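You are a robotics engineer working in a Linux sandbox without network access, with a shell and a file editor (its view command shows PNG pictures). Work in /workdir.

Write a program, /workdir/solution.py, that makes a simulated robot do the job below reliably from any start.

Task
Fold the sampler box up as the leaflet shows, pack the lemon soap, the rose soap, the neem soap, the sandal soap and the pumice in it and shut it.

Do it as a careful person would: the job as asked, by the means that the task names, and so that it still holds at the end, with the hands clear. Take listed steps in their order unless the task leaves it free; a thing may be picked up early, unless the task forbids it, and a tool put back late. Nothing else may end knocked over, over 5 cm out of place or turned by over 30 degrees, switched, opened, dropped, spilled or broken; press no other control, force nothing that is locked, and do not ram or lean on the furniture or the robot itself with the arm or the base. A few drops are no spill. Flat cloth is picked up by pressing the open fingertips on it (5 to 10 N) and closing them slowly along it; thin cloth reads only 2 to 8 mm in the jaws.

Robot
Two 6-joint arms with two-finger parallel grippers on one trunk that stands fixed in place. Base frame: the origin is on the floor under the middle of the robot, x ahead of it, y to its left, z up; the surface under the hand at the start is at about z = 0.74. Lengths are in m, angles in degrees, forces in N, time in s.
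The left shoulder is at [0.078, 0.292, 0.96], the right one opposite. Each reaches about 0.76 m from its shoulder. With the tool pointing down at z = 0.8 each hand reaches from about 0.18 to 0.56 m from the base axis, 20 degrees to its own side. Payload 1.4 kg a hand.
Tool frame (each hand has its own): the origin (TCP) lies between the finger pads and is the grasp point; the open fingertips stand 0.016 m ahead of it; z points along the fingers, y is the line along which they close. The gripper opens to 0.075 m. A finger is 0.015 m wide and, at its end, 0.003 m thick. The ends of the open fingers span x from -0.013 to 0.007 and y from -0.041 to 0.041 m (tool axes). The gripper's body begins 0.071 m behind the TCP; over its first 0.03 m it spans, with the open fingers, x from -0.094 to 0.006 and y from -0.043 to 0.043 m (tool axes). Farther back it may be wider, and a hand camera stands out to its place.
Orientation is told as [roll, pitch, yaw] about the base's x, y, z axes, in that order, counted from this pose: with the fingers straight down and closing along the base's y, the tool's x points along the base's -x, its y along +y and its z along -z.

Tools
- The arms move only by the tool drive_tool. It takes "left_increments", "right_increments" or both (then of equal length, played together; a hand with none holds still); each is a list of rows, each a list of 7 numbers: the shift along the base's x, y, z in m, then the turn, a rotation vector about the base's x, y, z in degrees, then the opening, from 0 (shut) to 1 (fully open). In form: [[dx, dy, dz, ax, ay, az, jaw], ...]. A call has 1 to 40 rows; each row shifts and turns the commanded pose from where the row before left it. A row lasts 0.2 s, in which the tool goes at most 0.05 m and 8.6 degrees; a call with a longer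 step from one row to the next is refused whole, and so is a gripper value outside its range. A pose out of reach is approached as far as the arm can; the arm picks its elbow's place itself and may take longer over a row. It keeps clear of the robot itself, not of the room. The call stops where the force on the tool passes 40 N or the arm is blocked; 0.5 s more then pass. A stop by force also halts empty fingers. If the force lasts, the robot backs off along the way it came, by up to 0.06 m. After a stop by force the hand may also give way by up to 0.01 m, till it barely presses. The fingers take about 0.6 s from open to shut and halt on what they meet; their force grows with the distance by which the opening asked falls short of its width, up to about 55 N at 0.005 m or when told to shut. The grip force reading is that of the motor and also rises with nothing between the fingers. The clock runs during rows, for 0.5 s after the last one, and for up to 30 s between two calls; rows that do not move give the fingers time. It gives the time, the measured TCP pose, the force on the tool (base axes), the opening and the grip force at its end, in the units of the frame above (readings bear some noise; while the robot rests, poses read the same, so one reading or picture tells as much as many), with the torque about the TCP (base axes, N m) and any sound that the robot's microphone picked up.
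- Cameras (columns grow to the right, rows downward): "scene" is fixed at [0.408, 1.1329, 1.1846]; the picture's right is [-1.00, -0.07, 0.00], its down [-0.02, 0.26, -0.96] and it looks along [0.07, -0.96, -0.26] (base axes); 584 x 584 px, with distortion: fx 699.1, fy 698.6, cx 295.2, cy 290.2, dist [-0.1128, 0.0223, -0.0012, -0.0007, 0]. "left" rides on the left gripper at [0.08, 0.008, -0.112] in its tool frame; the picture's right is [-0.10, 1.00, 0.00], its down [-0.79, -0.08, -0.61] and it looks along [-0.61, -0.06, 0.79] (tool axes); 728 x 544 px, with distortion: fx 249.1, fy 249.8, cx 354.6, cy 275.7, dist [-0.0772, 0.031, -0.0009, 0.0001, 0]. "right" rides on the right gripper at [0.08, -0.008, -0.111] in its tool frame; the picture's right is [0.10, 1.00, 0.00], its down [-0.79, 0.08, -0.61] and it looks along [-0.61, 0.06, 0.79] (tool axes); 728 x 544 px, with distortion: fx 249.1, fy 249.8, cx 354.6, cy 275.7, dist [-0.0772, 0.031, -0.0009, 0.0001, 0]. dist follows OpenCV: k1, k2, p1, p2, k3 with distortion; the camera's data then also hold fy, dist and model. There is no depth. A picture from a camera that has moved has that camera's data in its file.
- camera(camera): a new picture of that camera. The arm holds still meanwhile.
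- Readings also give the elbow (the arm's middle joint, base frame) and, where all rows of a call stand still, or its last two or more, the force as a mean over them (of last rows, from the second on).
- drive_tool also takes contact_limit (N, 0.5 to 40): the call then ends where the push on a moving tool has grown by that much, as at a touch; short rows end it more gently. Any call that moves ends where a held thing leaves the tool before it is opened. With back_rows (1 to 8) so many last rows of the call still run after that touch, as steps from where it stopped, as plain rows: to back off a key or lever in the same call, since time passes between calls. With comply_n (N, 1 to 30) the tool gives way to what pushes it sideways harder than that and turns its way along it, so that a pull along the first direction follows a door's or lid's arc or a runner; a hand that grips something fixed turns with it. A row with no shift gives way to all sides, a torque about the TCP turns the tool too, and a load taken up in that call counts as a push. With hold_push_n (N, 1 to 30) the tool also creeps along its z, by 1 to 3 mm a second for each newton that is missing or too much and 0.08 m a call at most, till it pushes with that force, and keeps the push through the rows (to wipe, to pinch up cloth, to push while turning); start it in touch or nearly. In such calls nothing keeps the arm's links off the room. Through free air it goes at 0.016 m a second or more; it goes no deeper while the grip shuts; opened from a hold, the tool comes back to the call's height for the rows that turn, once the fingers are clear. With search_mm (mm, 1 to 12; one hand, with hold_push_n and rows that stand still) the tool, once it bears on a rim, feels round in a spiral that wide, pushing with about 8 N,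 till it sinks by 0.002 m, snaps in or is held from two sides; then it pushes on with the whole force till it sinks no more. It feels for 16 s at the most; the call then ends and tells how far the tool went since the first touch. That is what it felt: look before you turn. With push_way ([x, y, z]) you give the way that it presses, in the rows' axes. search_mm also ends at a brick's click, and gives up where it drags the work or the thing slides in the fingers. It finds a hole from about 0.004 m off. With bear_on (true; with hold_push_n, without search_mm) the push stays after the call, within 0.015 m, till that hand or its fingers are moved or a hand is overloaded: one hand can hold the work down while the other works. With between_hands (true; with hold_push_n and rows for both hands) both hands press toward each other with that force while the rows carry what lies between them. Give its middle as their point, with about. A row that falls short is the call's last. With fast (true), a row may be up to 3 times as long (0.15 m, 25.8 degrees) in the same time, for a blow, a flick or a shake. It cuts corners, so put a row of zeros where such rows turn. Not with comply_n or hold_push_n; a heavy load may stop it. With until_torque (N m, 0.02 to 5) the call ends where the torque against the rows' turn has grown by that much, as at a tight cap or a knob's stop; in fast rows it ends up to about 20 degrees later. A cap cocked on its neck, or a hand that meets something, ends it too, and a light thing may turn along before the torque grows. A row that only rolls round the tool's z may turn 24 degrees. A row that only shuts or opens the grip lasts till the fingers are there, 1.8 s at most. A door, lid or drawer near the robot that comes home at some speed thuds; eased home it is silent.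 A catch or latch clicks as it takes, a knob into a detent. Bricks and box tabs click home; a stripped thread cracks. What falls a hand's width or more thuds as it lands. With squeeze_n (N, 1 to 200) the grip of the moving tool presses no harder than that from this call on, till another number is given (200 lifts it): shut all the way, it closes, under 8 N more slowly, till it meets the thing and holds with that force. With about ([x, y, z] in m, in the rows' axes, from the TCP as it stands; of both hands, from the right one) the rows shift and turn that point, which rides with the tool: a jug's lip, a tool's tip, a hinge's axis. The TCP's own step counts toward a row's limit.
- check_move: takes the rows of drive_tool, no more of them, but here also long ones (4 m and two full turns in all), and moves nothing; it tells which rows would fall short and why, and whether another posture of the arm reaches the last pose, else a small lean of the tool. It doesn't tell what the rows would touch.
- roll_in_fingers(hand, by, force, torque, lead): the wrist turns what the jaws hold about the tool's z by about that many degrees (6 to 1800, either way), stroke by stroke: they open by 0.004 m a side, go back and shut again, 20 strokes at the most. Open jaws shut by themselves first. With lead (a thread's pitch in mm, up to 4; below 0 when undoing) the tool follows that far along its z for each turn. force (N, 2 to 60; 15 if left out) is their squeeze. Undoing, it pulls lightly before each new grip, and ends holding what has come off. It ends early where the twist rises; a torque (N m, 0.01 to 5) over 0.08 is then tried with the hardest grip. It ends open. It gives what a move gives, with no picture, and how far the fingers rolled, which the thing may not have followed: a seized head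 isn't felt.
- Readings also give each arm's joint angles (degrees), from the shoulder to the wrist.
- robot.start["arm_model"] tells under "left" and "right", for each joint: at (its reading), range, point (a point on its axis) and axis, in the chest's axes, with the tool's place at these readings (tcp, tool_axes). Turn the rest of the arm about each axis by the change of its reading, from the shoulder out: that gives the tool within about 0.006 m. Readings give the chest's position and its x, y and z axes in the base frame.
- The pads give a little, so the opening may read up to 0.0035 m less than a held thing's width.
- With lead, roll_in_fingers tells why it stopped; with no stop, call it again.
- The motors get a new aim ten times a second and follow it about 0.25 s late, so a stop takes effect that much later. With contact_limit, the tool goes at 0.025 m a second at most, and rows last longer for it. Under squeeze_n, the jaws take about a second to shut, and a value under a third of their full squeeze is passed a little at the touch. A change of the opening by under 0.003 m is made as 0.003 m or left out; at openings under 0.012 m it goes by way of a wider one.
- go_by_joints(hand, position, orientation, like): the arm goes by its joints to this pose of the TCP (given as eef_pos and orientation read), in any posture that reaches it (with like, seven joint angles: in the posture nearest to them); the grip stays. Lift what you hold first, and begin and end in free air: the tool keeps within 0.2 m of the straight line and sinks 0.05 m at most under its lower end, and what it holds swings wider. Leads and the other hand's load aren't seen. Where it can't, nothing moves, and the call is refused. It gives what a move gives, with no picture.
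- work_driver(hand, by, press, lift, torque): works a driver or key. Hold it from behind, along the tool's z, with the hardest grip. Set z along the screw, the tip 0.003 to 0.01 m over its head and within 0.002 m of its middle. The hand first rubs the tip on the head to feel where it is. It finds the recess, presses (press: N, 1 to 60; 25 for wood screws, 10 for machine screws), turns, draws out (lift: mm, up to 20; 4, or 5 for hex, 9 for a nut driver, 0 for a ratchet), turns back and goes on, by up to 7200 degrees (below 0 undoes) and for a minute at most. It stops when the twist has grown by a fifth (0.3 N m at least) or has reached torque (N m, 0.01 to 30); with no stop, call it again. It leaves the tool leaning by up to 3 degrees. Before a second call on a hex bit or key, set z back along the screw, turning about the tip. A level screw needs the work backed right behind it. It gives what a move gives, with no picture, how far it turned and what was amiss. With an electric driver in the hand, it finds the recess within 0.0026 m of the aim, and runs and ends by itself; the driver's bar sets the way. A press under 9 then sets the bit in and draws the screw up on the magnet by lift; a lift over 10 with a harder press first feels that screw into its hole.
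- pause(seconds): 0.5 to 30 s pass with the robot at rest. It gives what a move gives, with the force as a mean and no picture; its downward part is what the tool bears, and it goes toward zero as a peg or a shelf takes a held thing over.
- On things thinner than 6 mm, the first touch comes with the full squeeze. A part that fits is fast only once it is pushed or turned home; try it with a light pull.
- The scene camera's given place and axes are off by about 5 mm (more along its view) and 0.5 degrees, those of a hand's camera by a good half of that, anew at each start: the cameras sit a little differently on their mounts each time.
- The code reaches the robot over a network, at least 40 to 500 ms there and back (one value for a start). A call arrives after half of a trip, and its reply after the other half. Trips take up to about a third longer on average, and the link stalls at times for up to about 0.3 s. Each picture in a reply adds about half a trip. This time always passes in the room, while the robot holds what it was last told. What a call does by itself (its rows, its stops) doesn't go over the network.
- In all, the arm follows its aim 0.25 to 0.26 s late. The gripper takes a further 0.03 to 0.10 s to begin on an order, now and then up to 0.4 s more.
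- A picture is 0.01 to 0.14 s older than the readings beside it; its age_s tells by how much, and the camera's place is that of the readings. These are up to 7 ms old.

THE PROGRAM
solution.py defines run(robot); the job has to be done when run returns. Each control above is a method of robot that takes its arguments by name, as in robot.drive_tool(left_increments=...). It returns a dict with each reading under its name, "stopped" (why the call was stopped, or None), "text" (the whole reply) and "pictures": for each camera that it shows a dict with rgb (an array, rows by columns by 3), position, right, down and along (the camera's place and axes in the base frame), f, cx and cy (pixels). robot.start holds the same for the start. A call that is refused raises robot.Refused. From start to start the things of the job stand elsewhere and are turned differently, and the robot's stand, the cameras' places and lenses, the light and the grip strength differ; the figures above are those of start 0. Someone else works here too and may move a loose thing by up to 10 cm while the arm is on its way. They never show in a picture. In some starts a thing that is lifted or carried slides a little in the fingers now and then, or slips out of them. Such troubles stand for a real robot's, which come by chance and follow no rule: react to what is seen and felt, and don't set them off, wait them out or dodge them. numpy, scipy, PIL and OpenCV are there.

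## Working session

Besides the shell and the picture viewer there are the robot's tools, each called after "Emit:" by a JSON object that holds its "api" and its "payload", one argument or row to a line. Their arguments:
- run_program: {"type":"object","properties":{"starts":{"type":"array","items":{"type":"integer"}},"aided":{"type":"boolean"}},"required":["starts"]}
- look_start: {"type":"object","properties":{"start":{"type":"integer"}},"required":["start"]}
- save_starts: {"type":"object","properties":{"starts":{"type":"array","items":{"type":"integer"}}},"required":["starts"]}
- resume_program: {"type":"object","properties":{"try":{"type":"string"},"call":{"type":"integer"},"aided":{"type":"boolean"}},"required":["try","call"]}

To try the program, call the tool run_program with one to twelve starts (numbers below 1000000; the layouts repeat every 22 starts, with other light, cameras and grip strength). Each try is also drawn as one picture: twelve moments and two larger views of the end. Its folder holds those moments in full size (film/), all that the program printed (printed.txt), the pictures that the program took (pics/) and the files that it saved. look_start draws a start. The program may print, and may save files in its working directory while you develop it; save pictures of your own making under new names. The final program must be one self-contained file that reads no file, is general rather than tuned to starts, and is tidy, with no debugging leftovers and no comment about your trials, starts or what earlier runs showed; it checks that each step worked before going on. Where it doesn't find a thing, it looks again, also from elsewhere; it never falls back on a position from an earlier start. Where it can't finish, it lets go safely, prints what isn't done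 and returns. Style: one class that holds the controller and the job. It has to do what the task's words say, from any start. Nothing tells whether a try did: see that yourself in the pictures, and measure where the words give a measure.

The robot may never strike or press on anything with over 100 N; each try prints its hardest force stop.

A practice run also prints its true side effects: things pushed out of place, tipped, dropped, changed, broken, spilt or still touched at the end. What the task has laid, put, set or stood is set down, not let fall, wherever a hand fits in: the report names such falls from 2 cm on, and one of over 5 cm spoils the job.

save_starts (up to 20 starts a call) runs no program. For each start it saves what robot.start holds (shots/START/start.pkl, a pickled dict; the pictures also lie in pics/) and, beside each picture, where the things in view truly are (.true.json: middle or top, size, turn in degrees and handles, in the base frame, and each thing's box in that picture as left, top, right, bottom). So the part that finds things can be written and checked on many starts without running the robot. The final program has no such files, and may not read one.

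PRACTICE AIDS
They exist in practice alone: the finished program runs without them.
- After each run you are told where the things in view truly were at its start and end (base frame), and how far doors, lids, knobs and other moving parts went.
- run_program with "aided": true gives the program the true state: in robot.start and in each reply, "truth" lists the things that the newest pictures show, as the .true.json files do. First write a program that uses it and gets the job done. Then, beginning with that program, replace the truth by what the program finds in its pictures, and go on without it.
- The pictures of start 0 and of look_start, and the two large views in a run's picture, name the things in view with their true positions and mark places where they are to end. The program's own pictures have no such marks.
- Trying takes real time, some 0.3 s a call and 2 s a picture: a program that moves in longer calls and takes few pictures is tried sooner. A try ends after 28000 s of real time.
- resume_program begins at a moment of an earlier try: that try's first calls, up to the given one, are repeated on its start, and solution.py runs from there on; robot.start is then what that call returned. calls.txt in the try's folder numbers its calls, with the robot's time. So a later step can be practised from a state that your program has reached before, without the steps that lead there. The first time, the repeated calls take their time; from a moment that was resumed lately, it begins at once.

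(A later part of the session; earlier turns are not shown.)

Emit:
{"api": "run_program", "payload": {
  "starts": [166,167,168,169,170,171,172,173,174,175,176,177]
}}

```text
start 166: the program ran to its end; ended at 827 s after 422 calls; force stops 0; side effects: none; picture: runs/121_start166/film.png
truly, at the start (base frame, m): sampler box middle [0.403, -0.018, 0.741], turned -102.0 degrees; lemon soap middle [0.341, 0.193, 0.749], turned 100.0 degrees; sampler box inside top [0.405, -0.018, 0.743], turned -102.0 degrees; rose soap middle [0.663, -0.262, 0.749], turned 171.0 degrees; neem soap middle [0.545, 0.215, 0.749], turned 34.0 degrees; sandal soap middle [0.393, -0.246, 0.749], turned 97.0 degrees; pumice middle [0.464, 0.2, 0.749], turned -48.0 degrees; sampler box right front ear middle [0.293, -0.103, 0.741], turned to -0.0 degrees (shut 90.0, open 0.0); sampler box left front ear middle [0.336, 0.105, 0.741], turned to -0.0 degrees (shut 90.0, open 0.0); sampler box right side middle [0.382, -0.121, 0.741], turned to -0.0 degrees (shut 90.0, open 0.0); sampler box left side middle [0.425, 0.086, 0.741], turned to -0.0 degrees (shut 90.0, open 0.0); sampler box front wall middle [0.316, 0.001, 0.741], turned to -0.0 degrees (shut 90.0, open 0.0); sampler box wall top middle [0.289, 0.006, 0.741], turned to -0.0 degrees (shut 90.0, open 0.0); sampler box inner wall middle [0.262, 0.012, 0.741], turned to -0.0 degrees (shut 90.0, open 0.0); sampler box right back ear middle [0.469, -0.139, 0.741], turned to 0.0 degrees (shut 90.0, open 0.0); sampler box left back ear middle [0.512, 0.068, 0.741], turned to 0.0 degrees (shut 90.0, open 0.0)
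truly, at the end (base frame, m): sampler box middle [0.353, -0.048, 0.741], turned -89.0 degrees; red tray middle [0.402, -0.48, 0.754], turned -90.0 degrees; sampler box right side middle [0.355, -0.129, 0.766], turned to 91.0 degrees (shut 90.0, open 0.0); sampler box right lid wing middle [0.359, -0.121, 0.774], turned to 100.1 degrees (shut 90.0, open 0.0); sampler box left side middle [0.351, 0.034, 0.766], turned to 89.9 degrees (shut 90.0, open 0.0); sampler box left lid wing middle [0.356, 0.026, 0.774], turned to 99.5 degrees (shut 90.0, open 0.0); sampler box left back ear middle [0.414, 0.008, 0.766], turned to 89.4 degrees (shut 90.0, open 0.0); sampler box wall top middle [0.292, -0.049, 0.791], turned to 82.8 degrees (shut 90.0, open 0.0); sampler box lid flap middle [0.3, -0.049, 0.772], turned to 87.9 degrees (shut 90.0, open 0.0); sampler box front wall middle [0.289, -0.049, 0.766], turned to 89.5 degrees (shut 90.0, open 0.0); sampler box inner wall middle [0.296, -0.049, 0.767], turned to 96.3 degrees (shut 90.0, open 0.0); sampler box lid middle [0.361, -0.047, 0.791], turned to 91.6 degrees (shut 90.0, open 0.0); bristle head middle [0.565, -0.425, 0.758], turned -90.0 degrees; sampler box back wall middle [0.419, -0.046, 0.766], turned to 87.4 degrees (shut 90.0, open 0.0); drain grid middle [0.635, -0.345, 0.748], turned -90.0 degrees
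truly, parts that move: sampler box right front ear turns from 90 (shut) to 0 (open) degrees: -0 at the start, -63.4 to 155.2 on the way, 89.6 at the end; sampler box left front ear turns from 90 (shut) to 0 (open) degrees: -0 at the start, -50 to 154.3 on the way, 89.6 at the end; sampler box right side turns from 90 (shut) to 0 (open) degrees: -0 at the start, -0 to 156.1 on the way, 91 at the end; sampler box left side turns from 90 (shut) to 0 (open) degrees: -0 at the start, -0 to 152.2 on the way, 89.9 at the end; sampler box front wall turns from 90 (shut) to 0 (open) degrees: -0 at the start, -0 to 90.5 on the way, 89.5 at the end; sampler box wall top turns from 90 (shut) to 0 (open) degrees: -0 at the start, -0 to 97.8 on the way, 82.8 at the end; sampler box inner wall turns from 90 (shut) to 0 (open) degrees: -0 at the start, -0 to 110.6 on the way, 96.3 at the end; sampler box right back ear turns from 90 (shut) to 0 (open) degrees: 0 at the start, -59.5 to 153.2 on the way, 89.5 at the end
Trouble while trying to pack the soaps and the pumice: the fingers missed the pumice

start 167: the program ran to its end; ended at 782 s after 395 calls; force stops 0; side effects: none; picture: runs/121_start167/film.png
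truly, at the start (base frame, m): sampler box middle [0.439, 0.144, 0.741], turned -85.0 degrees; lemon soap middle [0.32, 0.323, 0.749], turned 29.0 degrees; sampler box inside top [0.441, 0.145, 0.743], turned -85.0 degrees; rose soap middle [0.293, -0.192, 0.749], turned 52.0 degrees; neem soap middle [0.453, 0.348, 0.749], turned -125.0 degrees; sandal soap middle [0.485, -0.145, 0.749], turned 99.0 degrees; pumice middle [0.592, 0.326, 0.749], turned -49.0 degrees; sampler box right front ear middle [0.358, 0.031, 0.741], turned to -0.0 degrees (shut 90.0, open 0.0); sampler box inner wall middle [0.295, 0.132, 0.741], turned to 0.0 degrees (shut 90.0, open 0.0); sampler box wall top middle [0.322, 0.135, 0.741], turned to -0.0 degrees (shut 90.0, open 0.0); sampler box right side middle [0.448, 0.039, 0.741], turned to -0.0 degrees (shut 90.0, open 0.0); sampler box front wall middle [0.35, 0.137, 0.741], turned to -0.0 degrees (shut 90.0, open 0.0); sampler box right back ear middle [0.536, 0.046, 0.741], turned to 0.0 degrees (shut 90.0, open 0.0); sampler box left front ear middle [0.34, 0.243, 0.741], turned to -0.0 degrees (shut 90.0, open 0.0); sampler box back wall middle [0.528, 0.152, 0.741], turned to -0.0 degrees (shut 90.0, open 0.0); sampler box left side middle [0.43, 0.25, 0.741], turned to -0.0 degrees (shut 90.0, open 0.0)
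truly, at the end (base frame, m): sampler box middle [0.365, 0.046, 0.741], turned -87.0 degrees; rose soap middle [0.393, 0.047, 0.752], turned 3.0 degrees; neem soap middle [0.393, 0.005, 0.752], turned -177.0 degrees; sandal soap middle [0.339, 0.077, 0.752], turned 93.0 degrees; pumice middle [0.343, 0.014, 0.752], turned -87.0 degrees; red tray middle [0.352, -0.38, 0.754], turned -90.0 degrees; sampler box right side middle [0.369, -0.036, 0.766], turned to 90.2 degrees (shut 90.0, open 0.0); sampler box left side middle [0.362, 0.127, 0.766], turned to 90.5 degrees (shut 90.0, open 0.0); sampler box right lid wing middle [0.373, -0.028, 0.774], turned to 100.3 degrees (shut 90.0, open 0.0); sampler box left lid wing middle [0.366, 0.119, 0.774], turned to 100.0 degrees (shut 90.0, open 0.0); bristle head middle [0.515, -0.325, 0.758], turned -90.0 degrees; sampler box wall top middle [0.304, 0.043, 0.791], turned to 80.9 degrees (shut 90.0, open 0.0); sampler box left back ear middle [0.424, 0.102, 0.766], turned to 89.5 degrees (shut 90.0, open 0.0); sampler box lid flap middle [0.312, 0.043, 0.772], turned to 87.8 degrees (shut 90.0, open 0.0); sampler box front wall middle [0.301, 0.042, 0.766], turned to 89.5 degrees (shut 90.0, open 0.0); sampler box inner wall middle [0.308, 0.043, 0.767], turned to 98.2 degrees (shut 90.0, open 0.0)
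truly, parts that move: sampler box right front ear turns from 90 (shut) to 0 (open) degrees: -0 at the start, -59.5 to 150.6 on the way, 89.6 at the end; sampler box inner wall turns from 90 (shut) to 0 (open) degrees: 0 at the start, -0.8 to 109.5 on the way, 98.2 at the end; sampler box wall top turns from 90 (shut) to 0 (open) degrees: -0 at the start, -1.1 to 97.7 on the way, 80.9 at the end; sampler box right side turns from 90 (shut) to 0 (open) degrees: -0 at the start, -0 to 155 on the way, 90.2 at the end; sampler box front wall turns from 90 (shut) to 0 (open) degrees: -0 at the start, -0 to 90.3 on the way, 89.5 at the end; sampler box right back ear turns from 90 (shut) to 0 (open) degrees: 0 at the start, -57.6 to 152 on the way, 89.4 at the end; sampler box left front ear turns from 90 (shut) to 0 (open) degrees: -0 at the start, -47.3 to 150 on the way, 89.6 at the end; sampler box back wall turns from 90 (shut) to 0 (open) degrees: -0 at the start, -0.8 to 90.5 on the way, 87.4 at the end

start 168: the program ran to its end; ended at 950 s after 496 calls; force stops 0; side effects: none; picture: runs/121_start168/film.png
truly, at the start (base frame, m): sampler box middle [0.453, -0.155, 0.741], turned -100.0 degrees; lemon soap middle [0.709, 0.011, 0.749], turned 147.0 degrees; sampler box inside top [0.454, -0.155, 0.743], turned -100.0 degrees; rose soap middle [0.427, -0.352, 0.749], turned 37.0 degrees; neem soap middle [0.569, 0.017, 0.749], turned -59.0 degrees; sandal soap middle [0.524, -0.386, 0.749], turned 147.0 degrees; pumice middle [0.384, 0.109, 0.749], turned 50.0 degrees; sampler box right front ear middle [0.345, -0.244, 0.741], turned to -0.0 degrees (shut 90.0, open 0.0); sampler box wall top middle [0.337, -0.135, 0.741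], turned to -0.0 degrees (shut 90.0, open 0.0); sampler box front wall middle [0.365, -0.139, 0.741], turned to -0.0 degrees (shut 90.0, open 0.0); sampler box inner wall middle [0.31, -0.13, 0.741], turned to -0.0 degrees (shut 90.0, open 0.0); sampler box right side middle [0.435, -0.259, 0.741], turned to -0.0 degrees (shut 90.0, open 0.0); sampler box left front ear middle [0.382, -0.035, 0.741], turned to -0.0 degrees (shut 90.0, open 0.0); sampler box right back ear middle [0.522, -0.274, 0.741], turned to 0.0 degrees (shut 90.0, open 0.0); sampler box back wall middle [0.541, -0.17, 0.741], turned to -0.0 degrees (shut 90.0, open 0.0); sampler box left side middle [0.471, -0.05, 0.741], turned to -0.0 degrees (shut 90.0, open 0.0)
truly, at the end (base frame, m): sampler box right side middle [0.363, -0.162, 0.766], turned to 89.9 degrees (shut 90.0, open 0.0); sampler box left side middle [0.352, 0.001, 0.766], turned to 90.0 degrees (shut 90.0, open 0.0); sampler box right lid wing middle [0.366, -0.154, 0.773], turned to 99.8 degrees (shut 90.0, open 0.0); sampler box left lid wing middle [0.356, -0.006, 0.773], turned to 99.5 degrees (shut 90.0, open 0.0); red tray middle [0.402, -0.58, 0.754], turned -90.0 degrees; sampler box left back ear middle [0.415, -0.023, 0.766], turned to 89.4 degrees (shut 90.0, open 0.0); sampler box wall top middle [0.296, -0.085, 0.791], turned to 80.4 degrees (shut 90.0, open 0.0); sampler box lid flap middle [0.304, -0.084, 0.772], turned to 87.7 degrees (shut 90.0, open 0.0); sampler box front wall middle [0.293, -0.085, 0.766], turned to 89.5 degrees (shut 90.0, open 0.0); sampler box inner wall middle [0.3, -0.084, 0.767], turned to 98.6 degrees (shut 90.0, open 0.0); sampler box lid middle [0.364, -0.08, 0.791], turned to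 91.9 degrees (shut 90.0, open 0.0); sampler box back wall middle [0.423, -0.076, 0.766], turned to 87.4 degrees (shut 90.0, open 0.0); bristle head middle [0.565, -0.525, 0.758], turned -90.0 degrees; drain grid middle [0.635, -0.445, 0.748], turned -90.0 degrees; drip dish middle [0.575, -0.63, 0.756], turned -90.0 degrees; soap chamber middle [0.655, -0.54, 0.759], turned -90.0 degrees
truly, parts that move: sampler box right front ear turns from 90 (shut) to 0 (open) degrees: -0 at the start, -60.5 to 151.4 on the way, 89.6 at the end; sampler box wall top turns from 90 (shut) to 0 (open) degrees: -0 at the start, -0.4 to 97.6 on the way, 80.4 at the end; sampler box front wall turns from 90 (shut) to 0 (open) degrees: -0 at the start, -0.1 to 90.5 on the way, 89.5 at the end; sampler box inner wall turns from 90 (shut) to 0 (open) degrees: -0 at the start, -0.2 to 109.6 on the way, 98.6 at the end; sampler box right side turns from 90 (shut) to 0 (open) degrees: -0 at the start, -0 to 155.2 on the way, 89.9 at the end; sampler box left front ear turns from 90 (shut) to 0 (open) degrees: -0 at the start, -59.5 to 151.5 on the way, 89.6 at the end; sampler box right back ear turns from 90 (shut) to 0 (open) degrees: 0 at the start, -58.4 to 153.6 on the way, 89.4 at the end; sampler box back wall turns from 90 (shut) to 0 (open) degrees: -0 at the start, -0.7 to 90.5 on the way, 87.4 at the end

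start 169: the program ran to its end; ended at 878 s after 442 calls; force stops 0; side effects: none; picture: runs/121_start169/film.png
truly, at the start (base frame, m): sampler box middle [0.322, -0.09, 0.741], turned -82.0 degrees; lemon soap middle [0.262, 0.107, 0.749], turned 105.0 degrees; sampler box inside top [0.323, -0.09, 0.743], turned -82.0 degrees; rose soap middle [0.557, -0.259, 0.749], turned -156.0 degrees; neem soap middle [0.21, 0.196, 0.749], turned 178.0 degrees; sandal soap middle [0.425, -0.266, 0.749], turned 31.0 degrees; pumice middle [0.537, 0.097, 0.749], turned -12.0 degrees; sampler box right side middle [0.337, -0.195, 0.741], turned to -0.0 degrees (shut 90.0, open 0.0); sampler box right front ear middle [0.247, -0.208, 0.741], turned to -0.0 degrees (shut 90.0, open 0.0); sampler box left side middle [0.307, 0.015, 0.741], turned to -0.0 degrees (shut 90.0, open 0.0); sampler box right back ear middle [0.424, -0.183, 0.741], turned to 0.0 degrees (shut 90.0, open 0.0); sampler box left back ear middle [0.395, 0.027, 0.741], turned to 0.0 degrees (shut 90.0, open 0.0); sampler box left front ear middle [0.217, 0.002, 0.741], turned to -0.0 degrees (shut 90.0, open 0.0); sampler box front wall middle [0.233, -0.102, 0.741], turned to -0.0 degrees (shut 90.0, open 0.0); sampler box back wall middle [0.41, -0.078, 0.741], turned to -0.0 degrees (shut 90.0, open 0.0); sampler box wall top middle [0.206, -0.106, 0.741], turned to -0.0 degrees (shut 90.0, open 0.0)
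truly, at the end (base frame, m): red tray middle [0.302, -0.53, 0.754], turned -90.0 degrees; sampler box left side middle [0.358, 0.002, 0.766], turned to 90.0 degrees (shut 90.0, open 0.0); bristle head middle [0.465, -0.475, 0.758], turned -90.0 degrees; sampler box left lid wing middle [0.362, -0.006, 0.773], turned to 99.4 degrees (shut 90.0, open 0.0); sampler box right side middle [0.359, -0.161, 0.766], turned to 91.2 degrees (shut 90.0, open 0.0); sampler box right lid wing middle [0.363, -0.154, 0.773], turned to 99.9 degrees (shut 90.0, open 0.0); drain grid middle [0.535, -0.395, 0.748], turned -90.0 degrees; sampler box left back ear middle [0.419, -0.025, 0.766], turned to 89.4 degrees (shut 90.0, open 0.0); sampler box wall top middle [0.297, -0.08, 0.791], turned to 81.2 degrees (shut 90.0, open 0.0); sampler box lid flap middle [0.305, -0.08, 0.771], turned to 87.2 degrees (shut 90.0, open 0.0); sampler box inner wall middle [0.301, -0.08, 0.767], turned to 97.9 degrees (shut 90.0, open 0.0); sampler box front wall middle [0.294, -0.08, 0.766], turned to 89.5 degrees (shut 90.0, open 0.0); sampler box lid middle [0.366, -0.08, 0.791], turned to 92.5 degrees (shut 90.0, open 0.0); drip dish middle [0.475, -0.58, 0.756], turned -90.0 degrees; soap chamber middle [0.555, -0.49, 0.759], turned -90.0 degrees; sampler box back wall middle [0.424, -0.079, 0.766], turned to 87.4 degrees (shut 90.0, open 0.0)
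truly, parts that move: sampler box right side turns from 90 (shut) to 0 (open) degrees: -0 at the start, -0 to 155.6 on the way, 91.2 at the end; sampler box right front ear turns from 90 (shut) to 0 (open) degrees: -0 at the start, -61.8 to 155.1 on the way, 89.6 at the end; sampler box left side turns from 90 (shut) to 0 (open) degrees: -0 at the start, -0 to 152.5 on the way, 90 at the end; sampler box right back ear turns from 90 (shut) to 0 (open) degrees: 0 at the start, -59.6 to 153.8 on the way, 89.5 at the end; sampler box left back ear turns from 90 (shut) to 0 (open) degrees: 0 at the start, -50.9 to 152.4 on the way, 89.4 at the end; sampler box left front ear turns from 90 (shut) to 0 (open) degrees: -0 at the start, -50.9 to 150.9 on the way, 89.6 at the end; sampler box front wall turns from 90 (shut) to 0 (open) degrees: -0 at the start, -0 to 90.3 on the way, 89.5 at the end; sampler box back wall turns from 90 (shut) to 0 (open) degrees: -0 at the start, -0.8 to 90.5 on the way, 87.4 at the end

start 170: the program ran to its end; ended at 824 s after 434 calls; force stops 0; side effects: none; picture: runs/121_start170/film.png
truly, at the start (base frame, m): sampler box middle [0.447, -0.135, 0.741], turned -77.0 degrees; lemon soap middle [0.535, 0.078, 0.749], turned -174.0 degrees; sampler box inside top [0.449, -0.134, 0.743], turned -77.0 degrees; rose soap middle [0.383, -0.357, 0.749], turned -8.0 degrees; neem soap middle [0.418, 0.091, 0.749], turned -72.0 degrees; sandal soap middle [0.592, -0.308, 0.749], turned -141.0 degrees; pumice middle [0.297, 0.046, 0.749], turned 86.0 degrees; sampler box inner wall middle [0.306, -0.168, 0.741], turned to -0.0 degrees (shut 90.0, open 0.0); sampler box wall top middle [0.333, -0.161, 0.741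], turned to -0.0 degrees (shut 90.0, open 0.0); sampler box right front ear middle [0.383, -0.259, 0.741], turned to -0.0 degrees (shut 90.0, open 0.0); sampler box front wall middle [0.36, -0.155, 0.741], turned to -0.0 degrees (shut 90.0, open 0.0); sampler box right side middle [0.471, -0.238, 0.741], turned to -0.0 degrees (shut 90.0, open 0.0); sampler box left front ear middle [0.335, -0.052, 0.741], turned to -0.0 degrees (shut 90.0, open 0.0); sampler box left side middle [0.423, -0.031, 0.741], turned to -0.0 degrees (shut 90.0, open 0.0); sampler box right back ear middle [0.558, -0.218, 0.741], turned to 0.0 degrees (shut 90.0, open 0.0); sampler box back wall middle [0.534, -0.114, 0.741], turned to -0.0 degrees (shut 90.0, open 0.0)
truly, at the end (base frame, m): sampler box right side middle [0.364, -0.146, 0.766], turned to 89.6 degrees (shut 90.0, open 0.0); sampler box left side middle [0.366, 0.017, 0.766], turned to 89.9 degrees (shut 90.0, open 0.0); sampler box left lid wing middle [0.37, 0.009, 0.771], turned to 100.0 degrees (shut 90.0, open 0.0); red tray middle [0.352, -0.58, 0.754], turned -90.0 degrees; sampler box left back ear middle [0.427, -0.011, 0.766], turned to 89.4 degrees (shut 90.0, open 0.0); sampler box wall top middle [0.303, -0.064, 0.791], turned to 82.8 degrees (shut 90.0, open 0.0); sampler box front wall middle [0.3, -0.064, 0.766], turned to 89.5 degrees (shut 90.0, open 0.0); sampler box inner wall middle [0.307, -0.064, 0.767], turned to 96.3 degrees (shut 90.0, open 0.0); sampler box lid flap middle [0.311, -0.064, 0.768], turned to 85.9 degrees (shut 90.0, open 0.0); sampler box lid middle [0.372, -0.065, 0.789], turned to 93.8 degrees (shut 90.0, open 0.0); bristle head middle [0.515, -0.525, 0.758], turned -90.0 degrees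; sampler box back wall middle [0.43, -0.065, 0.766], turned to 87.6 degrees (shut 90.0, open 0.0); drain grid middle [0.585, -0.445, 0.748], turned -90.0 degrees; drip dish middle [0.525, -0.63, 0.756], turned -90.0 degrees; soap chamber middle [0.605, -0.54, 0.759], turned -90.0 degrees
truly, parts that move: sampler box inner wall turns from 90 (shut) to 0 (open) degrees: -0 at the start, -0 to 111.3 on the way, 96.3 at the end; sampler box wall top turns from 90 (shut) to 0 (open) degrees: -0 at the start, -0 to 97.4 on the way, 82.8 at the end; sampler box right front ear turns from 90 (shut) to 0 (open) degrees: -0 at the start, -59.9 to 156.7 on the way, 89.6 at the end; sampler box front wall turns from 90 (shut) to 0 (open) degrees: -0 at the start, -0 to 90.4 on the way, 89.5 at the end; sampler box right side turns from 90 (shut) to 0 (open) degrees: -0 at the start, -0 to 155.1 on the way, 89.6 at the end; sampler box left front ear turns from 90 (shut) to 0 (open) degrees: -0 at the start, -45.9 to 150.2 on the way, 89.6 at the end; sampler box left side turns from 90 (shut) to 0 (open) degrees: -0 at the start, -0 to 151.1 on the way, 89.9 at the end; sampler box right back ear turns from 90 (shut) to 0 (open) degrees: 0 at the start, -58.9 to 152.7 on the way, 89.4 at the end

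start 171: the program ran to its end; ended at 951 s after 449 calls; force stops 0; side effects: none; picture: runs/121_start171/film.png
truly, at the start (base frame, m): sampler box middle [0.432, 0.033, 0.741], turned -107.0 degrees; lemon soap middle [0.433, 0.296, 0.749], turned 15.0 degrees; sampler box inside top [0.434, 0.033, 0.743], turned -107.0 degrees; rose soap middle [0.403, -0.143, 0.749], turned 98.0 degrees; neem soap middle [0.347, 0.272, 0.749], turned 120.0 degrees; sandal soap middle [0.543, -0.215, 0.749], turned -87.0 degrees; pumice middle [0.63, 0.264, 0.749], turned -3.0 degrees; sampler box right front ear middle [0.314, -0.04, 0.741], turned to -0.0 degrees (shut 90.0, open 0.0); sampler box right side middle [0.401, -0.068, 0.741], turned to -0.0 degrees (shut 90.0, open 0.0); sampler box left front ear middle [0.378, 0.162, 0.741], turned to -0.0 degrees (shut 90.0, open 0.0); sampler box front wall middle [0.347, 0.06, 0.741], turned to -0.0 degrees (shut 90.0, open 0.0); sampler box right back ear middle [0.485, -0.094, 0.741], turned to 0.0 degrees (shut 90.0, open 0.0); sampler box wall top middle [0.321, 0.069, 0.741], turned to -0.0 degrees (shut 90.0, open 0.0); sampler box inner wall middle [0.294, 0.077, 0.741], turned to 0.0 degrees (shut 90.0, open 0.0); sampler box left side middle [0.464, 0.135, 0.741], turned to -0.0 degrees (shut 90.0, open 0.0); sampler box back wall middle [0.518, 0.007, 0.741], turned to -0.0 degrees (shut 90.0, open 0.0)
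truly, at the end (base frame, m): sampler box middle [0.362, 0.046, 0.741], turned -92.0 degrees; rose soap middle [0.385, 0.004, 0.752], turned -1.0 degrees; neem soap middle [0.336, 0.079, 0.752], turned 87.0 degrees; sandal soap middle [0.387, 0.045, 0.752], turned -2.0 degrees; pumice middle [0.337, 0.013, 0.752], turned -92.0 degrees; sampler box right side middle [0.359, -0.035, 0.766], turned to 90.0 degrees (shut 90.0, open 0.0); sampler box left side middle [0.364, 0.128, 0.766], turned to 89.7 degrees (shut 90.0, open 0.0); sampler box left lid wing middle [0.369, 0.12, 0.771], turned to 99.9 degrees (shut 90.0, open 0.0); red tray middle [0.402, -0.43, 0.754], turned -90.0 degrees; sampler box wall top middle [0.3, 0.048, 0.791], turned to 83.1 degrees (shut 90.0, open 0.0); sampler box inner wall middle [0.304, 0.048, 0.767], turned to 96.0 degrees (shut 90.0, open 0.0); sampler box front wall middle [0.297, 0.048, 0.766], turned to 89.4 degrees (shut 90.0, open 0.0); sampler box lid flap middle [0.308, 0.048, 0.767], turned to 85.7 degrees (shut 90.0, open 0.0); sampler box lid middle [0.369, 0.046, 0.789], turned to 94.0 degrees (shut 90.0, open 0.0); sampler box left back ear middle [0.425, 0.098, 0.766], turned to 89.4 degrees (shut 90.0, open 0.0); sampler box back wall middle [0.427, 0.044, 0.766], turned to 87.6 degrees (shut 90.0, open 0.0)
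truly, parts that move: sampler box right front ear turns from 90 (shut) to 0 (open) degrees: -0 at the start, -44 to 149.9 on the way, 89.6 at the end; sampler box right side turns from 90 (shut) to 0 (open) degrees: -0 at the start, -0 to 150.6 on the way, 90 at the end; sampler box left front ear turns from 90 (shut) to 0 (open) degrees: -0 at the start, -59.7 to 152.9 on the way, 89.6 at the end; sampler box front wall turns from 90 (shut) to 0 (open) degrees: -0 at the start, -0.1 to 90.5 on the way, 89.4 at the end; sampler box right back ear turns from 90 (shut) to 0 (open) degrees: 0 at the start, -44 to 154.5 on the way, 89.4 at the end; sampler box wall top turns from 90 (shut) to 0 (open) degrees: -0 at the start, -0 to 98.2 on the way, 83.1 at the end; sampler box inner wall turns from 90 (shut) to 0 (open) degrees: 0 at the start, 0 to 109.6 on the way, 96 at the end; sampler box left side turns from 90 (shut) to 0 (open) degrees: -0 at the start, -0 to 155 on the way, 89.7 at the end
Trouble while trying to pack the soaps and the pumice: stopped in row 2 (left hand): the held thing left the tool; the commanded pose is now the measured one

start 172: the program ran to its end; ended at 883 s after 430 calls; force stops 0; side effects: none; picture: runs/121_start172/film.png
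truly, at the start (base frame, m): sampler box middle [0.294, -0.065, 0.741], turned -106.0 degrees; lemon soap middle [0.54, 0.086, 0.749], turned -39.0 degrees; sampler box inside top [0.296, -0.065, 0.743], turned -106.0 degrees; rose soap middle [0.567, -0.248, 0.749], turned 110.0 degrees; neem soap middle [0.333, 0.188, 0.749], turned -40.0 degrees; sandal soap middle [0.249, -0.272, 0.749], turned -139.0 degrees; pumice middle [0.524, 0.184, 0.749], turned 78.0 degrees; sampler box right back ear middle [0.351, -0.191, 0.741], turned to 0.0 degrees (shut 90.0, open 0.0); sampler box right lid wing middle [0.439, -0.204, 0.741], turned to 0.0 degrees (shut 90.0, open 0.0); sampler box left side middle [0.323, 0.037, 0.741], turned to -0.0 degrees (shut 90.0, open 0.0); sampler box left front ear middle [0.236, 0.062, 0.741], turned to -0.0 degrees (shut 90.0, open 0.0); sampler box right side middle [0.266, -0.167, 0.741], turned to -0.0 degrees (shut 90.0, open 0.0); sampler box back wall middle [0.38, -0.089, 0.741], turned to -0.0 degrees (shut 90.0, open 0.0); sampler box lid middle [0.461, -0.111, 0.741], turned to -0.0 degrees (shut 90.0, open 0.0); sampler box left back ear middle [0.408, 0.013, 0.741], turned to 0.0 degrees (shut 90.0, open 0.0); sampler box lid flap middle [0.538, -0.133, 0.741], turned to 0.0 degrees (shut 90.0, open 0.0)
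truly, at the end (base frame, m): sampler box right side middle [0.333, -0.09, 0.766], turned to 90.0 degrees (shut 90.0, open 0.0); sampler box left side middle [0.332, 0.073, 0.766], turned to 89.7 degrees (shut 90.0, open 0.0); sampler box right lid wing middle [0.337, -0.082, 0.773], turned to 100.0 degrees (shut 90.0, open 0.0); sampler box left lid wing middle [0.337, 0.065, 0.773], turned to 99.7 degrees (shut 90.0, open 0.0); red tray middle [0.302, -0.53, 0.754], turned -90.0 degrees; sampler box left back ear middle [0.394, 0.046, 0.766], turned to 89.4 degrees (shut 90.0, open 0.0); bristle head middle [0.465, -0.475, 0.758], turned -90.0 degrees; sampler box wall top middle [0.271, -0.009, 0.791], turned to 84.5 degrees (shut 90.0, open 0.0); drain grid middle [0.535, -0.395, 0.748], turned -90.0 degrees; sampler box lid middle [0.34, -0.008, 0.791], turned to 92.1 degrees (shut 90.0, open 0.0); sampler box lid flap middle [0.279, -0.009, 0.771], turned to 87.5 degrees (shut 90.0, open 0.0); sampler box inner wall middle [0.275, -0.009, 0.767], turned to 94.6 degrees (shut 90.0, open 0.0); sampler box front wall middle [0.268, -0.009, 0.766], turned to 89.4 degrees (shut 90.0, open 0.0); sampler box back wall middle [0.398, -0.008, 0.766], turned to 87.4 degrees (shut 90.0, open 0.0); soap chamber middle [0.555, -0.49, 0.759], turned -90.0 degrees; drip dish middle [0.475, -0.58, 0.756], turned -90.0 degrees
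truly, parts that move: sampler box right back ear turns from 90 (shut) to 0 (open) degrees: 0 at the start, -57.1 to 154.8 on the way, 89.4 at the end; sampler box right lid wing turns from 90 (shut) to 0 (open) degrees: 0 at the start, 0 to 172 on the way, 100 at the end; sampler box left side turns from 90 (shut) to 0 (open) degrees: -0 at the start, -0 to 149.3 on the way, 89.7 at the end; sampler box left front ear turns from 90 (shut) to 0 (open) degrees: -0 at the start, -38.8 to 151.7 on the way, 89.6 at the end; sampler box right side turns from 90 (shut) to 0 (open) degrees: -0 at the start, -0 to 154.2 on the way, 90 at the end; sampler box back wall turns from 90 (shut) to 0 (open) degrees: -0 at the start, -2.8 to 90.5 on the way, 87.4 at the end; sampler box lid turns from 90 (shut) to 0 (open) degrees: -0 at the start, -0 to 92.1 on the way, 92.1 at the end; sampler box left back ear turns from 90 (shut) to 0 (open) degrees: 0 at the start, -38.8 to 153.8 on the way, 89.4 at the end

start 173: the program ran to its end; ended at 778 s after 411 calls; force stops 0; side effects: none; picture: runs/121_start173/film.png
truly, at the start (base frame, m): sampler box middle [0.396, 0.035, 0.741], turned -104.0 degrees; lemon soap middle [0.502, 0.334, 0.749], turned 13.0 degrees; sampler box inside top [0.398, 0.035, 0.743], turned -104.0 degrees; rose soap middle [0.383, -0.178, 0.749], turned -13.0 degrees; neem soap middle [0.607, 0.293, 0.749], turned -144.0 degrees; sandal soap middle [0.485, -0.22, 0.749], turned -87.0 degrees; pumice middle [0.376, 0.251, 0.749], turned -39.0 degrees; sampler box right front ear middle [0.282, -0.045, 0.741], turned to -0.0 degrees (shut 90.0, open 0.0); sampler box right side middle [0.37, -0.068, 0.741], turned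 to -0.0 degrees (shut 90.0, open 0.0); sampler box front wall middle [0.31, 0.057, 0.741], turned to -0.0 degrees (shut 90.0, open 0.0); sampler box wall top middle [0.283, 0.064, 0.741], turned to -0.0 degrees (shut 90.0, open 0.0); sampler box inner wall middle [0.256, 0.071, 0.741], turned to -0.0 degrees (shut 90.0, open 0.0); sampler box right back ear middle [0.456, -0.09, 0.741], turned to 0.0 degrees (shut 90.0, open 0.0); sampler box back wall middle [0.483, 0.013, 0.741], turned to -0.0 degrees (shut 90.0, open 0.0); sampler box left front ear middle [0.335, 0.16, 0.741], turned to -0.0 degrees (shut 90.0, open 0.0); sampler box left side middle [0.423, 0.138, 0.741], turned to -0.0 degrees (shut 90.0, open 0.0)
truly, at the end (base frame, m): sampler box middle [0.365, 0.028, 0.741], turned -94.0 degrees; rose soap middle [0.391, -0.015, 0.752], turned -3.0 degrees; neem soap middle [0.338, -0.004, 0.752], turned -94.0 degrees; sandal soap middle [0.394, 0.028, 0.752], turned -4.0 degrees; red tray middle [0.352, -0.38, 0.754], turned -90.0 degrees; sampler box right side middle [0.36, -0.053, 0.766], turned to 90.0 degrees (shut 90.0, open 0.0); sampler box right lid wing middle [0.365, -0.046, 0.772], turned to 99.4 degrees (shut 90.0, open 0.0); sampler box left side middle [0.37, 0.109, 0.766], turned to 90.9 degrees (shut 90.0, open 0.0); sampler box left lid wing middle [0.374, 0.102, 0.772], turned to 99.9 degrees (shut 90.0, open 0.0); bristle head middle [0.515, -0.325, 0.758], turned -90.0 degrees; sampler box wall top middle [0.304, 0.032, 0.791], turned to 84.0 degrees (shut 90.0, open 0.0); sampler box lid flap middle [0.312, 0.032, 0.77], turned to 86.8 degrees (shut 90.0, open 0.0); sampler box inner wall middle [0.308, 0.032, 0.767], turned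 to 95.2 degrees (shut 90.0, open 0.0); sampler box front wall middle [0.301, 0.032, 0.766], turned to 89.4 degrees (shut 90.0, open 0.0); sampler box lid middle [0.372, 0.028, 0.79], turned to 92.8 degrees (shut 90.0, open 0.0); sampler box left back ear middle [0.43, 0.078, 0.766], turned to 89.5 degrees (shut 90.0, open 0.0)
truly, parts that move: sampler box right front ear turns from 90 (shut) to 0 (open) degrees: -0 at the start, -55.1 to 152.1 on the way, 89.6 at the end; sampler box right side turns from 90 (shut) to 0 (open) degrees: -0 at the start, -0 to 153.6 on the way, 90 at the end; sampler box front wall turns from 90 (shut) to 0 (open) degrees: -0 at the start, -0 to 90.5 on the way, 89.4 at the end; sampler box wall top turns from 90 (shut) to 0 (open) degrees: -0 at the start, -0 to 98.2 on the way, 84 at the end; sampler box inner wall turns from 90 (shut) to 0 (open) degrees: -0 at the start, -0 to 110.7 on the way, 95.2 at the end; sampler box right back ear turns from 90 (shut) to 0 (open) degrees: 0 at the start, -55 to 156.2 on the way, 89.4 at the end; sampler box back wall turns from 90 (shut) to 0 (open) degrees: -0 at the start, -0.7 to 90.5 on the way, 87.5 at the end; sampler box left front ear turns from 90 (shut) to 0 (open) degrees: -0 at the start, -47 to 151.3 on the way, 89.6 at the end
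Trouble while trying to pack the soaps and the pumice: the fingers missed the pumice

start 174: the program ran to its end; ended at 746 s after 356 calls; force stops 0; side effects: none; picture: runs/121_start174/film.png
truly, at the start (base frame, m): sampler box middle [0.349, -0.086, 0.741], turned -91.0 degrees; lemon soap middle [0.315, 0.197, 0.749], turned 10.0 degrees; sampler box inside top [0.35, -0.086, 0.743], turned -91.0 degrees; rose soap middle [0.394, -0.285, 0.749], turned 177.0 degrees; neem soap middle [0.589, 0.128, 0.749], turned 51.0 degrees; sandal soap middle [0.283, -0.295, 0.749], turned -59.0 degrees; pumice middle [0.36, 0.101, 0.749], turned -167.0 degrees; sampler box right side middle [0.347, -0.192, 0.741], turned to -0.0 degrees (shut 90.0, open 0.0); sampler box left side middle [0.35, 0.021, 0.741], turned to -0.0 degrees (shut 90.0, open 0.0); sampler box right back ear middle [0.436, -0.193, 0.741], turned to 0.0 degrees (shut 90.0, open 0.0); sampler box left front ear middle [0.26, 0.022, 0.741], turned to -0.0 degrees (shut 90.0, open 0.0); sampler box right front ear middle [0.257, -0.19, 0.741], turned to -0.0 degrees (shut 90.0, open 0.0); sampler box back wall middle [0.438, -0.087, 0.741], turned to -0.0 degrees (shut 90.0, open 0.0); sampler box front wall middle [0.259, -0.084, 0.741], turned to -0.0 degrees (shut 90.0, open 0.0); sampler box left back ear middle [0.439, 0.019, 0.741], turned to 0.0 degrees (shut 90.0, open 0.0); sampler box wall top middle [0.232, -0.084, 0.741], turned to -0.0 degrees (shut 90.0, open 0.0)
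truly, at the end (base frame, m): sampler box middle [0.317, -0.065, 0.741], turned -80.0 degrees; lemon soap middle [0.315, 0.197, 0.749], turned 10.0 degrees; rose soap middle [0.394, -0.285, 0.749], turned 177.0 degrees; neem soap middle [0.589, 0.128, 0.749], turned 51.0 degrees; sandal soap middle [0.283, -0.295, 0.749], turned -59.0 degrees; pumice middle [0.36, 0.127, 0.749], turned 180.0 degrees; red tray middle [0.302, -0.53, 0.754], turned -90.0 degrees; sampler box left side middle [0.303, 0.014, 0.766], turned to 90.9 degrees (shut 90.0, open 0.0); bristle head middle [0.465, -0.475, 0.758], turned -90.0 degrees; sampler box left lid wing middle [0.441, 0.053, 0.804], turned to 1.2 degrees (shut 90.0, open 0.0); sampler box right side middle [0.331, -0.146, 0.766], turned to 89.8 degrees (shut 90.0, open 0.0); sampler box left back ear middle [0.367, -0.002, 0.766], turned to 92.1 degrees (shut 90.0, open 0.0); drain grid middle [0.535, -0.395, 0.748], turned -90.0 degrees; sampler box wall top middle [0.256, -0.076, 0.791], turned to 82.3 degrees (shut 90.0, open 0.0); sampler box right back ear middle [0.391, -0.108, 0.766], turned to 80.8 degrees (shut 90.0, open 0.0); sampler box right lid wing middle [0.474, -0.134, 0.804], turned to 0.2 degrees (shut 90.0, open 0.0)
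truly, parts that move: sampler box right side turns from 90 (shut) to 0 (open) degrees: -0 at the start, -0 to 155.8 on the way, 89.8 at the end; sampler box left side turns from 90 (shut) to 0 (open) degrees: -0 at the start, -0 to 155.6 on the way, 90.9 at the end; sampler box right back ear turns from 90 (shut) to 0 (open) degrees: 0 at the start, -58.3 to 153.1 on the way, 80.8 at the end; sampler box left front ear turns from 90 (shut) to 0 (open) degrees: -0 at the start, -61.8 to 151.6 on the way, 89.6 at the end; sampler box right front ear turns from 90 (shut) to 0 (open) degrees: -0 at the start, -62.6 to 151.5 on the way, 89.6 at the end; sampler box back wall turns from 90 (shut) to 0 (open) degrees: -0 at the start, -0.9 to 22.6 on the way, 8.3 at the end; sampler box front wall turns from 90 (shut) to 0 (open) degrees: -0 at the start, -0 to 90.3 on the way, 89.5 at the end; sampler box left back ear turns from 90 (shut) to 0 (open) degrees: 0 at the start, -58.6 to 156.6 on the way, 92.1 at the end
Trouble while trying to fold the lid: the box is not to be seen
Trouble while trying to fold the lid: the box is not to be seen
Trouble while trying to fold the lid: the box is not to be seen
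Trouble while trying to fold the lid: the box is not to be seen
Not done: fold the lid; pack the soaps and the pumice; shut the lid; press the lid home

start 175: the program ran to its end; ended at 1012 s after 450 calls; force stops 0; side effects: none; picture: runs/121_start175/film.png
truly, at the start (base frame, m): sampler box middle [0.466, -0.124, 0.741], turned -121.0 degrees; lemon soap middle [0.419, 0.082, 0.749], turned 40.0 degrees; sampler box inside top [0.467, -0.125, 0.743], turned -121.0 degrees; rose soap middle [0.522, -0.41, 0.749], turned 44.0 degrees; neem soap middle [0.542, 0.071, 0.749], turned 70.0 degrees; sandal soap middle [0.424, -0.34, 0.749], turned -32.0 degrees; pumice middle [0.62, 0.054, 0.749], turned 37.0 degrees; red tray middle [0.452, -0.58, 0.754], turned -90.0 degrees; sampler box right side middle [0.411, -0.215, 0.741], turned to -0.0 degrees (shut 90.0, open 0.0); sampler box right front ear middle [0.334, -0.168, 0.741], turned to -0.0 degrees (shut 90.0, open 0.0); sampler box right back ear middle [0.487, -0.261, 0.741], turned to 0.0 degrees (shut 90.0, open 0.0)
truly, at the end (base frame, m): sampler box left side middle [0.373, 0.045, 0.766], turned to 90.0 degrees (shut 90.0, open 0.0); sampler box left lid wing middle [0.378, 0.038, 0.773], turned to 100.0 degrees (shut 90.0, open 0.0); sampler box right side middle [0.387, -0.116, 0.766], turned to 91.4 degrees (shut 90.0, open 0.0); sampler box right lid wing middle [0.391, -0.109, 0.773], turned to 100.4 degrees (shut 90.0, open 0.0); sampler box left back ear middle [0.436, 0.024, 0.766], turned to 89.4 degrees (shut 90.0, open 0.0); sampler box wall top middle [0.319, -0.041, 0.791], turned to 83.4 degrees (shut 90.0, open 0.0); sampler box front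 wall middle [0.315, -0.041, 0.766], turned to 89.4 degrees (shut 90.0, open 0.0); sampler box lid flap middle [0.327, -0.04, 0.771], turned to 87.4 degrees (shut 90.0, open 0.0); sampler box inner wall middle [0.323, -0.041, 0.767], turned to 95.7 degrees (shut 90.0, open 0.0); sampler box lid middle [0.387, -0.035, 0.791], turned to 92.2 degrees (shut 90.0, open 0.0); red tray middle [0.452, -0.58, 0.754], turned -90.0 degrees; sampler box back wall middle [0.446, -0.03, 0.766], turned to 87.4 degrees (shut 90.0, open 0.0); bristle head middle [0.615, -0.525, 0.758], turned -90.0 degrees; drain grid middle [0.685, -0.445, 0.748], turned -90.0 degrees
truly, parts that move: sampler box right side turns from 90 (shut) to 0 (open) degrees: -0 at the start, -0 to 155.3 on the way, 91.4 at the end; sampler box right front ear turns from 90 (shut) to 0 (open) degrees: -0 at the start, -60.6 to 152.3 on the way, 89.6 at the end; sampler box right back ear turns from 90 (shut) to 0 (open) degrees: 0 at the start, -58 to 153 on the way, 89.5 at the end; sampler box right lid wing turns from 90 (shut) to 0 (open) degrees: 0 at the start, 0 to 172 on the way, 100.4 at the end; sampler box front wall turns from 90 (shut) to 0 (open) degrees: -0 at the start, -0.1 to 90.5 on the way, 89.4 at the end; sampler box wall top turns from 90 (shut) to 0 (open) degrees: -0 at the start, -0 to 98.5 on the way, 83.4 at the end; sampler box back wall turns from 90 (shut) to 0 (open) degrees: -0 at the start, -0.7 to 90.5 on the way, 87.4 at the end; sampler box inner wall turns from 90 (shut) to 0 (open) degrees: -0 at the start, -0 to 109.8 on the way, 95.7 at the end

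start 176: the program ran to its end; ended at 830 s after 436 calls; force stops 0; side effects: none; picture: runs/121_start176/film.png
truly, at the start (base frame, m): sampler box middle [0.43, -0.001, 0.741], turned -89.0 degrees; lemon soap middle [0.334, 0.196, 0.749], turned 147.0 degrees; sampler box inside top [0.432, -0.001, 0.743], turned -89.0 degrees; rose soap middle [0.461, -0.212, 0.749], turned -100.0 degrees; neem soap middle [0.627, 0.235, 0.749], turned 140.0 degrees; sandal soap middle [0.368, -0.192, 0.749], turned -151.0 degrees; pumice middle [0.493, 0.192, 0.749], turned -55.0 degrees; sampler box left front ear middle [0.339, 0.104, 0.741], turned to -0.0 degrees (shut 90.0, open 0.0); sampler box left side middle [0.429, 0.105, 0.741], turned to -0.0 degrees (shut 90.0, open 0.0); sampler box right front ear middle [0.34, -0.108, 0.741], turned to -0.0 degrees (shut 90.0, open 0.0); sampler box left back ear middle [0.518, 0.106, 0.741], turned to 0.0 degrees (shut 90.0, open 0.0); sampler box front wall middle [0.341, -0.002, 0.741], turned to -0.0 degrees (shut 90.0, open 0.0); sampler box wall top middle [0.313, -0.002, 0.741], turned to -0.0 degrees (shut 90.0, open 0.0); sampler box inner wall middle [0.285, -0.002, 0.741], turned to -0.0 degrees (shut 90.0, open 0.0); sampler box right side middle [0.431, -0.107, 0.741], turned to -0.0 degrees (shut 90.0, open 0.0); sampler box back wall middle [0.519, 0.0, 0.741], turned to -0.0 degrees (shut 90.0, open 0.0)
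truly, at the end (base frame, m): red tray middle [0.402, -0.43, 0.754], turned -90.0 degrees; sampler box right side middle [0.347, -0.092, 0.766], turned to 90.8 degrees (shut 90.0, open 0.0); sampler box left side middle [0.33, 0.069, 0.766], turned to 90.2 degrees (shut 90.0, open 0.0); sampler box right lid wing middle [0.35, -0.085, 0.773], turned to 99.9 degrees (shut 90.0, open 0.0); sampler box left lid wing middle [0.335, 0.062, 0.773], turned to 99.4 degrees (shut 90.0, open 0.0); sampler box left back ear middle [0.394, 0.048, 0.766], turned to 89.4 degrees (shut 90.0, open 0.0); sampler box wall top middle [0.277, -0.018, 0.791], turned to 81.3 degrees (shut 90.0, open 0.0); sampler box lid flap middle [0.285, -0.017, 0.772], turned to 87.7 degrees (shut 90.0, open 0.0); sampler box front wall middle [0.274, -0.019, 0.766], turned to 89.5 degrees (shut 90.0, open 0.0); sampler box inner wall middle [0.281, -0.018, 0.767], turned to 97.7 degrees (shut 90.0, open 0.0); sampler box lid middle [0.345, -0.011, 0.791], turned to 91.9 degrees (shut 90.0, open 0.0); bristle head middle [0.565, -0.375, 0.758], turned -90.0 degrees; sampler box back wall middle [0.404, -0.005, 0.766], turned to 87.4 degrees (shut 90.0, open 0.0); drip dish middle [0.575, -0.48, 0.756], turned -90.0 degrees; drain grid middle [0.635, -0.295, 0.748], turned -90.0 degrees; soap chamber middle [0.655, -0.39, 0.759], turned -90.0 degrees
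truly, parts that move: sampler box left front ear turns from 90 (shut) to 0 (open) degrees: -0 at the start, -54.7 to 149.7 on the way, 89.6 at the end; sampler box left side turns from 90 (shut) to 0 (open) degrees: -0 at the start, -0 to 153.6 on the way, 90.2 at the end; sampler box right front ear turns from 90 (shut) to 0 (open) degrees: -0 at the start, -61.1 to 150.3 on the way, 89.6 at the end; sampler box left back ear turns from 90 (shut) to 0 (open) degrees: 0 at the start, -54.7 to 156.1 on the way, 89.4 at the end; sampler box front wall turns from 90 (shut) to 0 (open) degrees: -0 at the start, -0.1 to 90 on the way, 89.5 at the end; sampler box wall top turns from 90 (shut) to 0 (open) degrees: -0 at the start, -0 to 97.5 on the way, 81.3 at the end; sampler box inner wall turns from 90 (shut) to 0 (open) degrees: -0 at the start, -0 to 110.5 on the way, 97.7 at the end; sampler box right side turns from 90 (shut) to 0 (open) degrees: -0 at the start, -0 to 155.4 on the way, 90.8 at the end
Trouble while trying to shut the lid: the lid has slipped from the finger

start 177: the program ran to its end; ended at 808 s after 417 calls; force stops 0; side effects: none; picture: runs/121_start177/film.png
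truly, at the start (base frame, m): sampler box middle [0.415, -0.055, 0.741], turned -78.0 degrees; lemon soap middle [0.317, 0.212, 0.749], turned 87.0 degrees; sampler box inside top [0.417, -0.054, 0.743], turned -78.0 degrees; rose soap middle [0.315, -0.247, 0.749], turned 68.0 degrees; neem soap middle [0.5, 0.223, 0.749], turned -72.0 degrees; sandal soap middle [0.311, -0.318, 0.749], turned 17.0 degrees; pumice middle [0.428, 0.208, 0.749], turned -22.0 degrees; sampler box left side middle [0.394, 0.049, 0.741], turned to -0.0 degrees (shut 90.0, open 0.0); sampler box wall top middle [0.3, -0.078, 0.741], turned to -0.0 degrees (shut 90.0, open 0.0); sampler box inner wall middle [0.273, -0.084, 0.741], turned to -0.0 degrees (shut 90.0, open 0.0); sampler box front wall middle [0.328, -0.073, 0.741], turned to -0.0 degrees (shut 90.0, open 0.0); sampler box right front ear middle [0.348, -0.177, 0.741], turned to -0.0 degrees (shut 90.0, open 0.0); sampler box left front ear middle [0.305, 0.031, 0.741], turned to -0.0 degrees (shut 90.0, open 0.0); sampler box left back ear middle [0.481, 0.067, 0.741], turned to 0.0 degrees (shut 90.0, open 0.0); sampler box right side middle [0.436, -0.159, 0.741], turned to -0.0 degrees (shut 90.0, open 0.0); sampler box left lid wing middle [0.569, 0.074, 0.741], turned to 0.0 degrees (shut 90.0, open 0.0)
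truly, at the end (base frame, m): red tray middle [0.352, -0.48, 0.754], turned -90.0 degrees; sampler box right side middle [0.357, -0.131, 0.766], turned to 90.3 degrees (shut 90.0, open 0.0); sampler box right lid wing middle [0.361, -0.124, 0.772], turned to 99.9 degrees (shut 90.0, open 0.0); sampler box left side middle [0.36, 0.031, 0.766], turned to 89.9 degrees (shut 90.0, open 0.0); sampler box left lid wing middle [0.364, 0.024, 0.772], turned to 100.0 degrees (shut 90.0, open 0.0); bristle head middle [0.515, -0.425, 0.758], turned -90.0 degrees; sampler box wall top middle [0.297, -0.049, 0.791], turned to 80.1 degrees (shut 90.0, open 0.0); sampler box lid flap middle [0.305, -0.049, 0.77], turned to 86.9 degrees (shut 90.0, open 0.0); sampler box inner wall middle [0.301, -0.049, 0.767], turned to 99.0 degrees (shut 90.0, open 0.0); sampler box front wall middle [0.294, -0.049, 0.766], turned to 89.5 degrees (shut 90.0, open 0.0); sampler box lid middle [0.365, -0.05, 0.79], turned to 92.7 degrees (shut 90.0, open 0.0); drain grid middle [0.585, -0.345, 0.748], turned -90.0 degrees; sampler box back wall middle [0.424, -0.051, 0.766], turned to 87.5 degrees (shut 90.0, open 0.0); soap chamber middle [0.605, -0.44, 0.759], turned -90.0 degrees
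truly, parts that move: sampler box left side turns from 90 (shut) to 0 (open) degrees: -0 at the start, -0 to 155.6 on the way, 89.9 at the end; sampler box wall top turns from 90 (shut) to 0 (open) degrees: -0 at the start, -0 to 97.8 on the way, 80.1 at the end; sampler box inner wall turns from 90 (shut) to 0 (open) degrees: -0 at the start, -0 to 110.4 on the way, 99 at the end; sampler box front wall turns from 90 (shut) to 0 (open) degrees: -0 at the start, -0 to 90.5 on the way, 89.5 at the end; sampler box right front ear turns from 90 (shut) to 0 (open) degrees: -0 at the start, -59.5 to 152.1 on the way, 89.6 at the end; sampler box left front ear turns from 90 (shut) to 0 (open) degrees: -0 at the start, -61.9 to 149.2 on the way, 89.6 at the end; sampler box left back ear turns from 90 (shut) to 0 (open) degrees: 0 at the start, -58.3 to 155.6 on the way, 89.4 at the end; sampler box right side turns from 90 (shut) to 0 (open) degrees: -0 at the start, -0 to 154.9 on the way, 90.3 at the end
```

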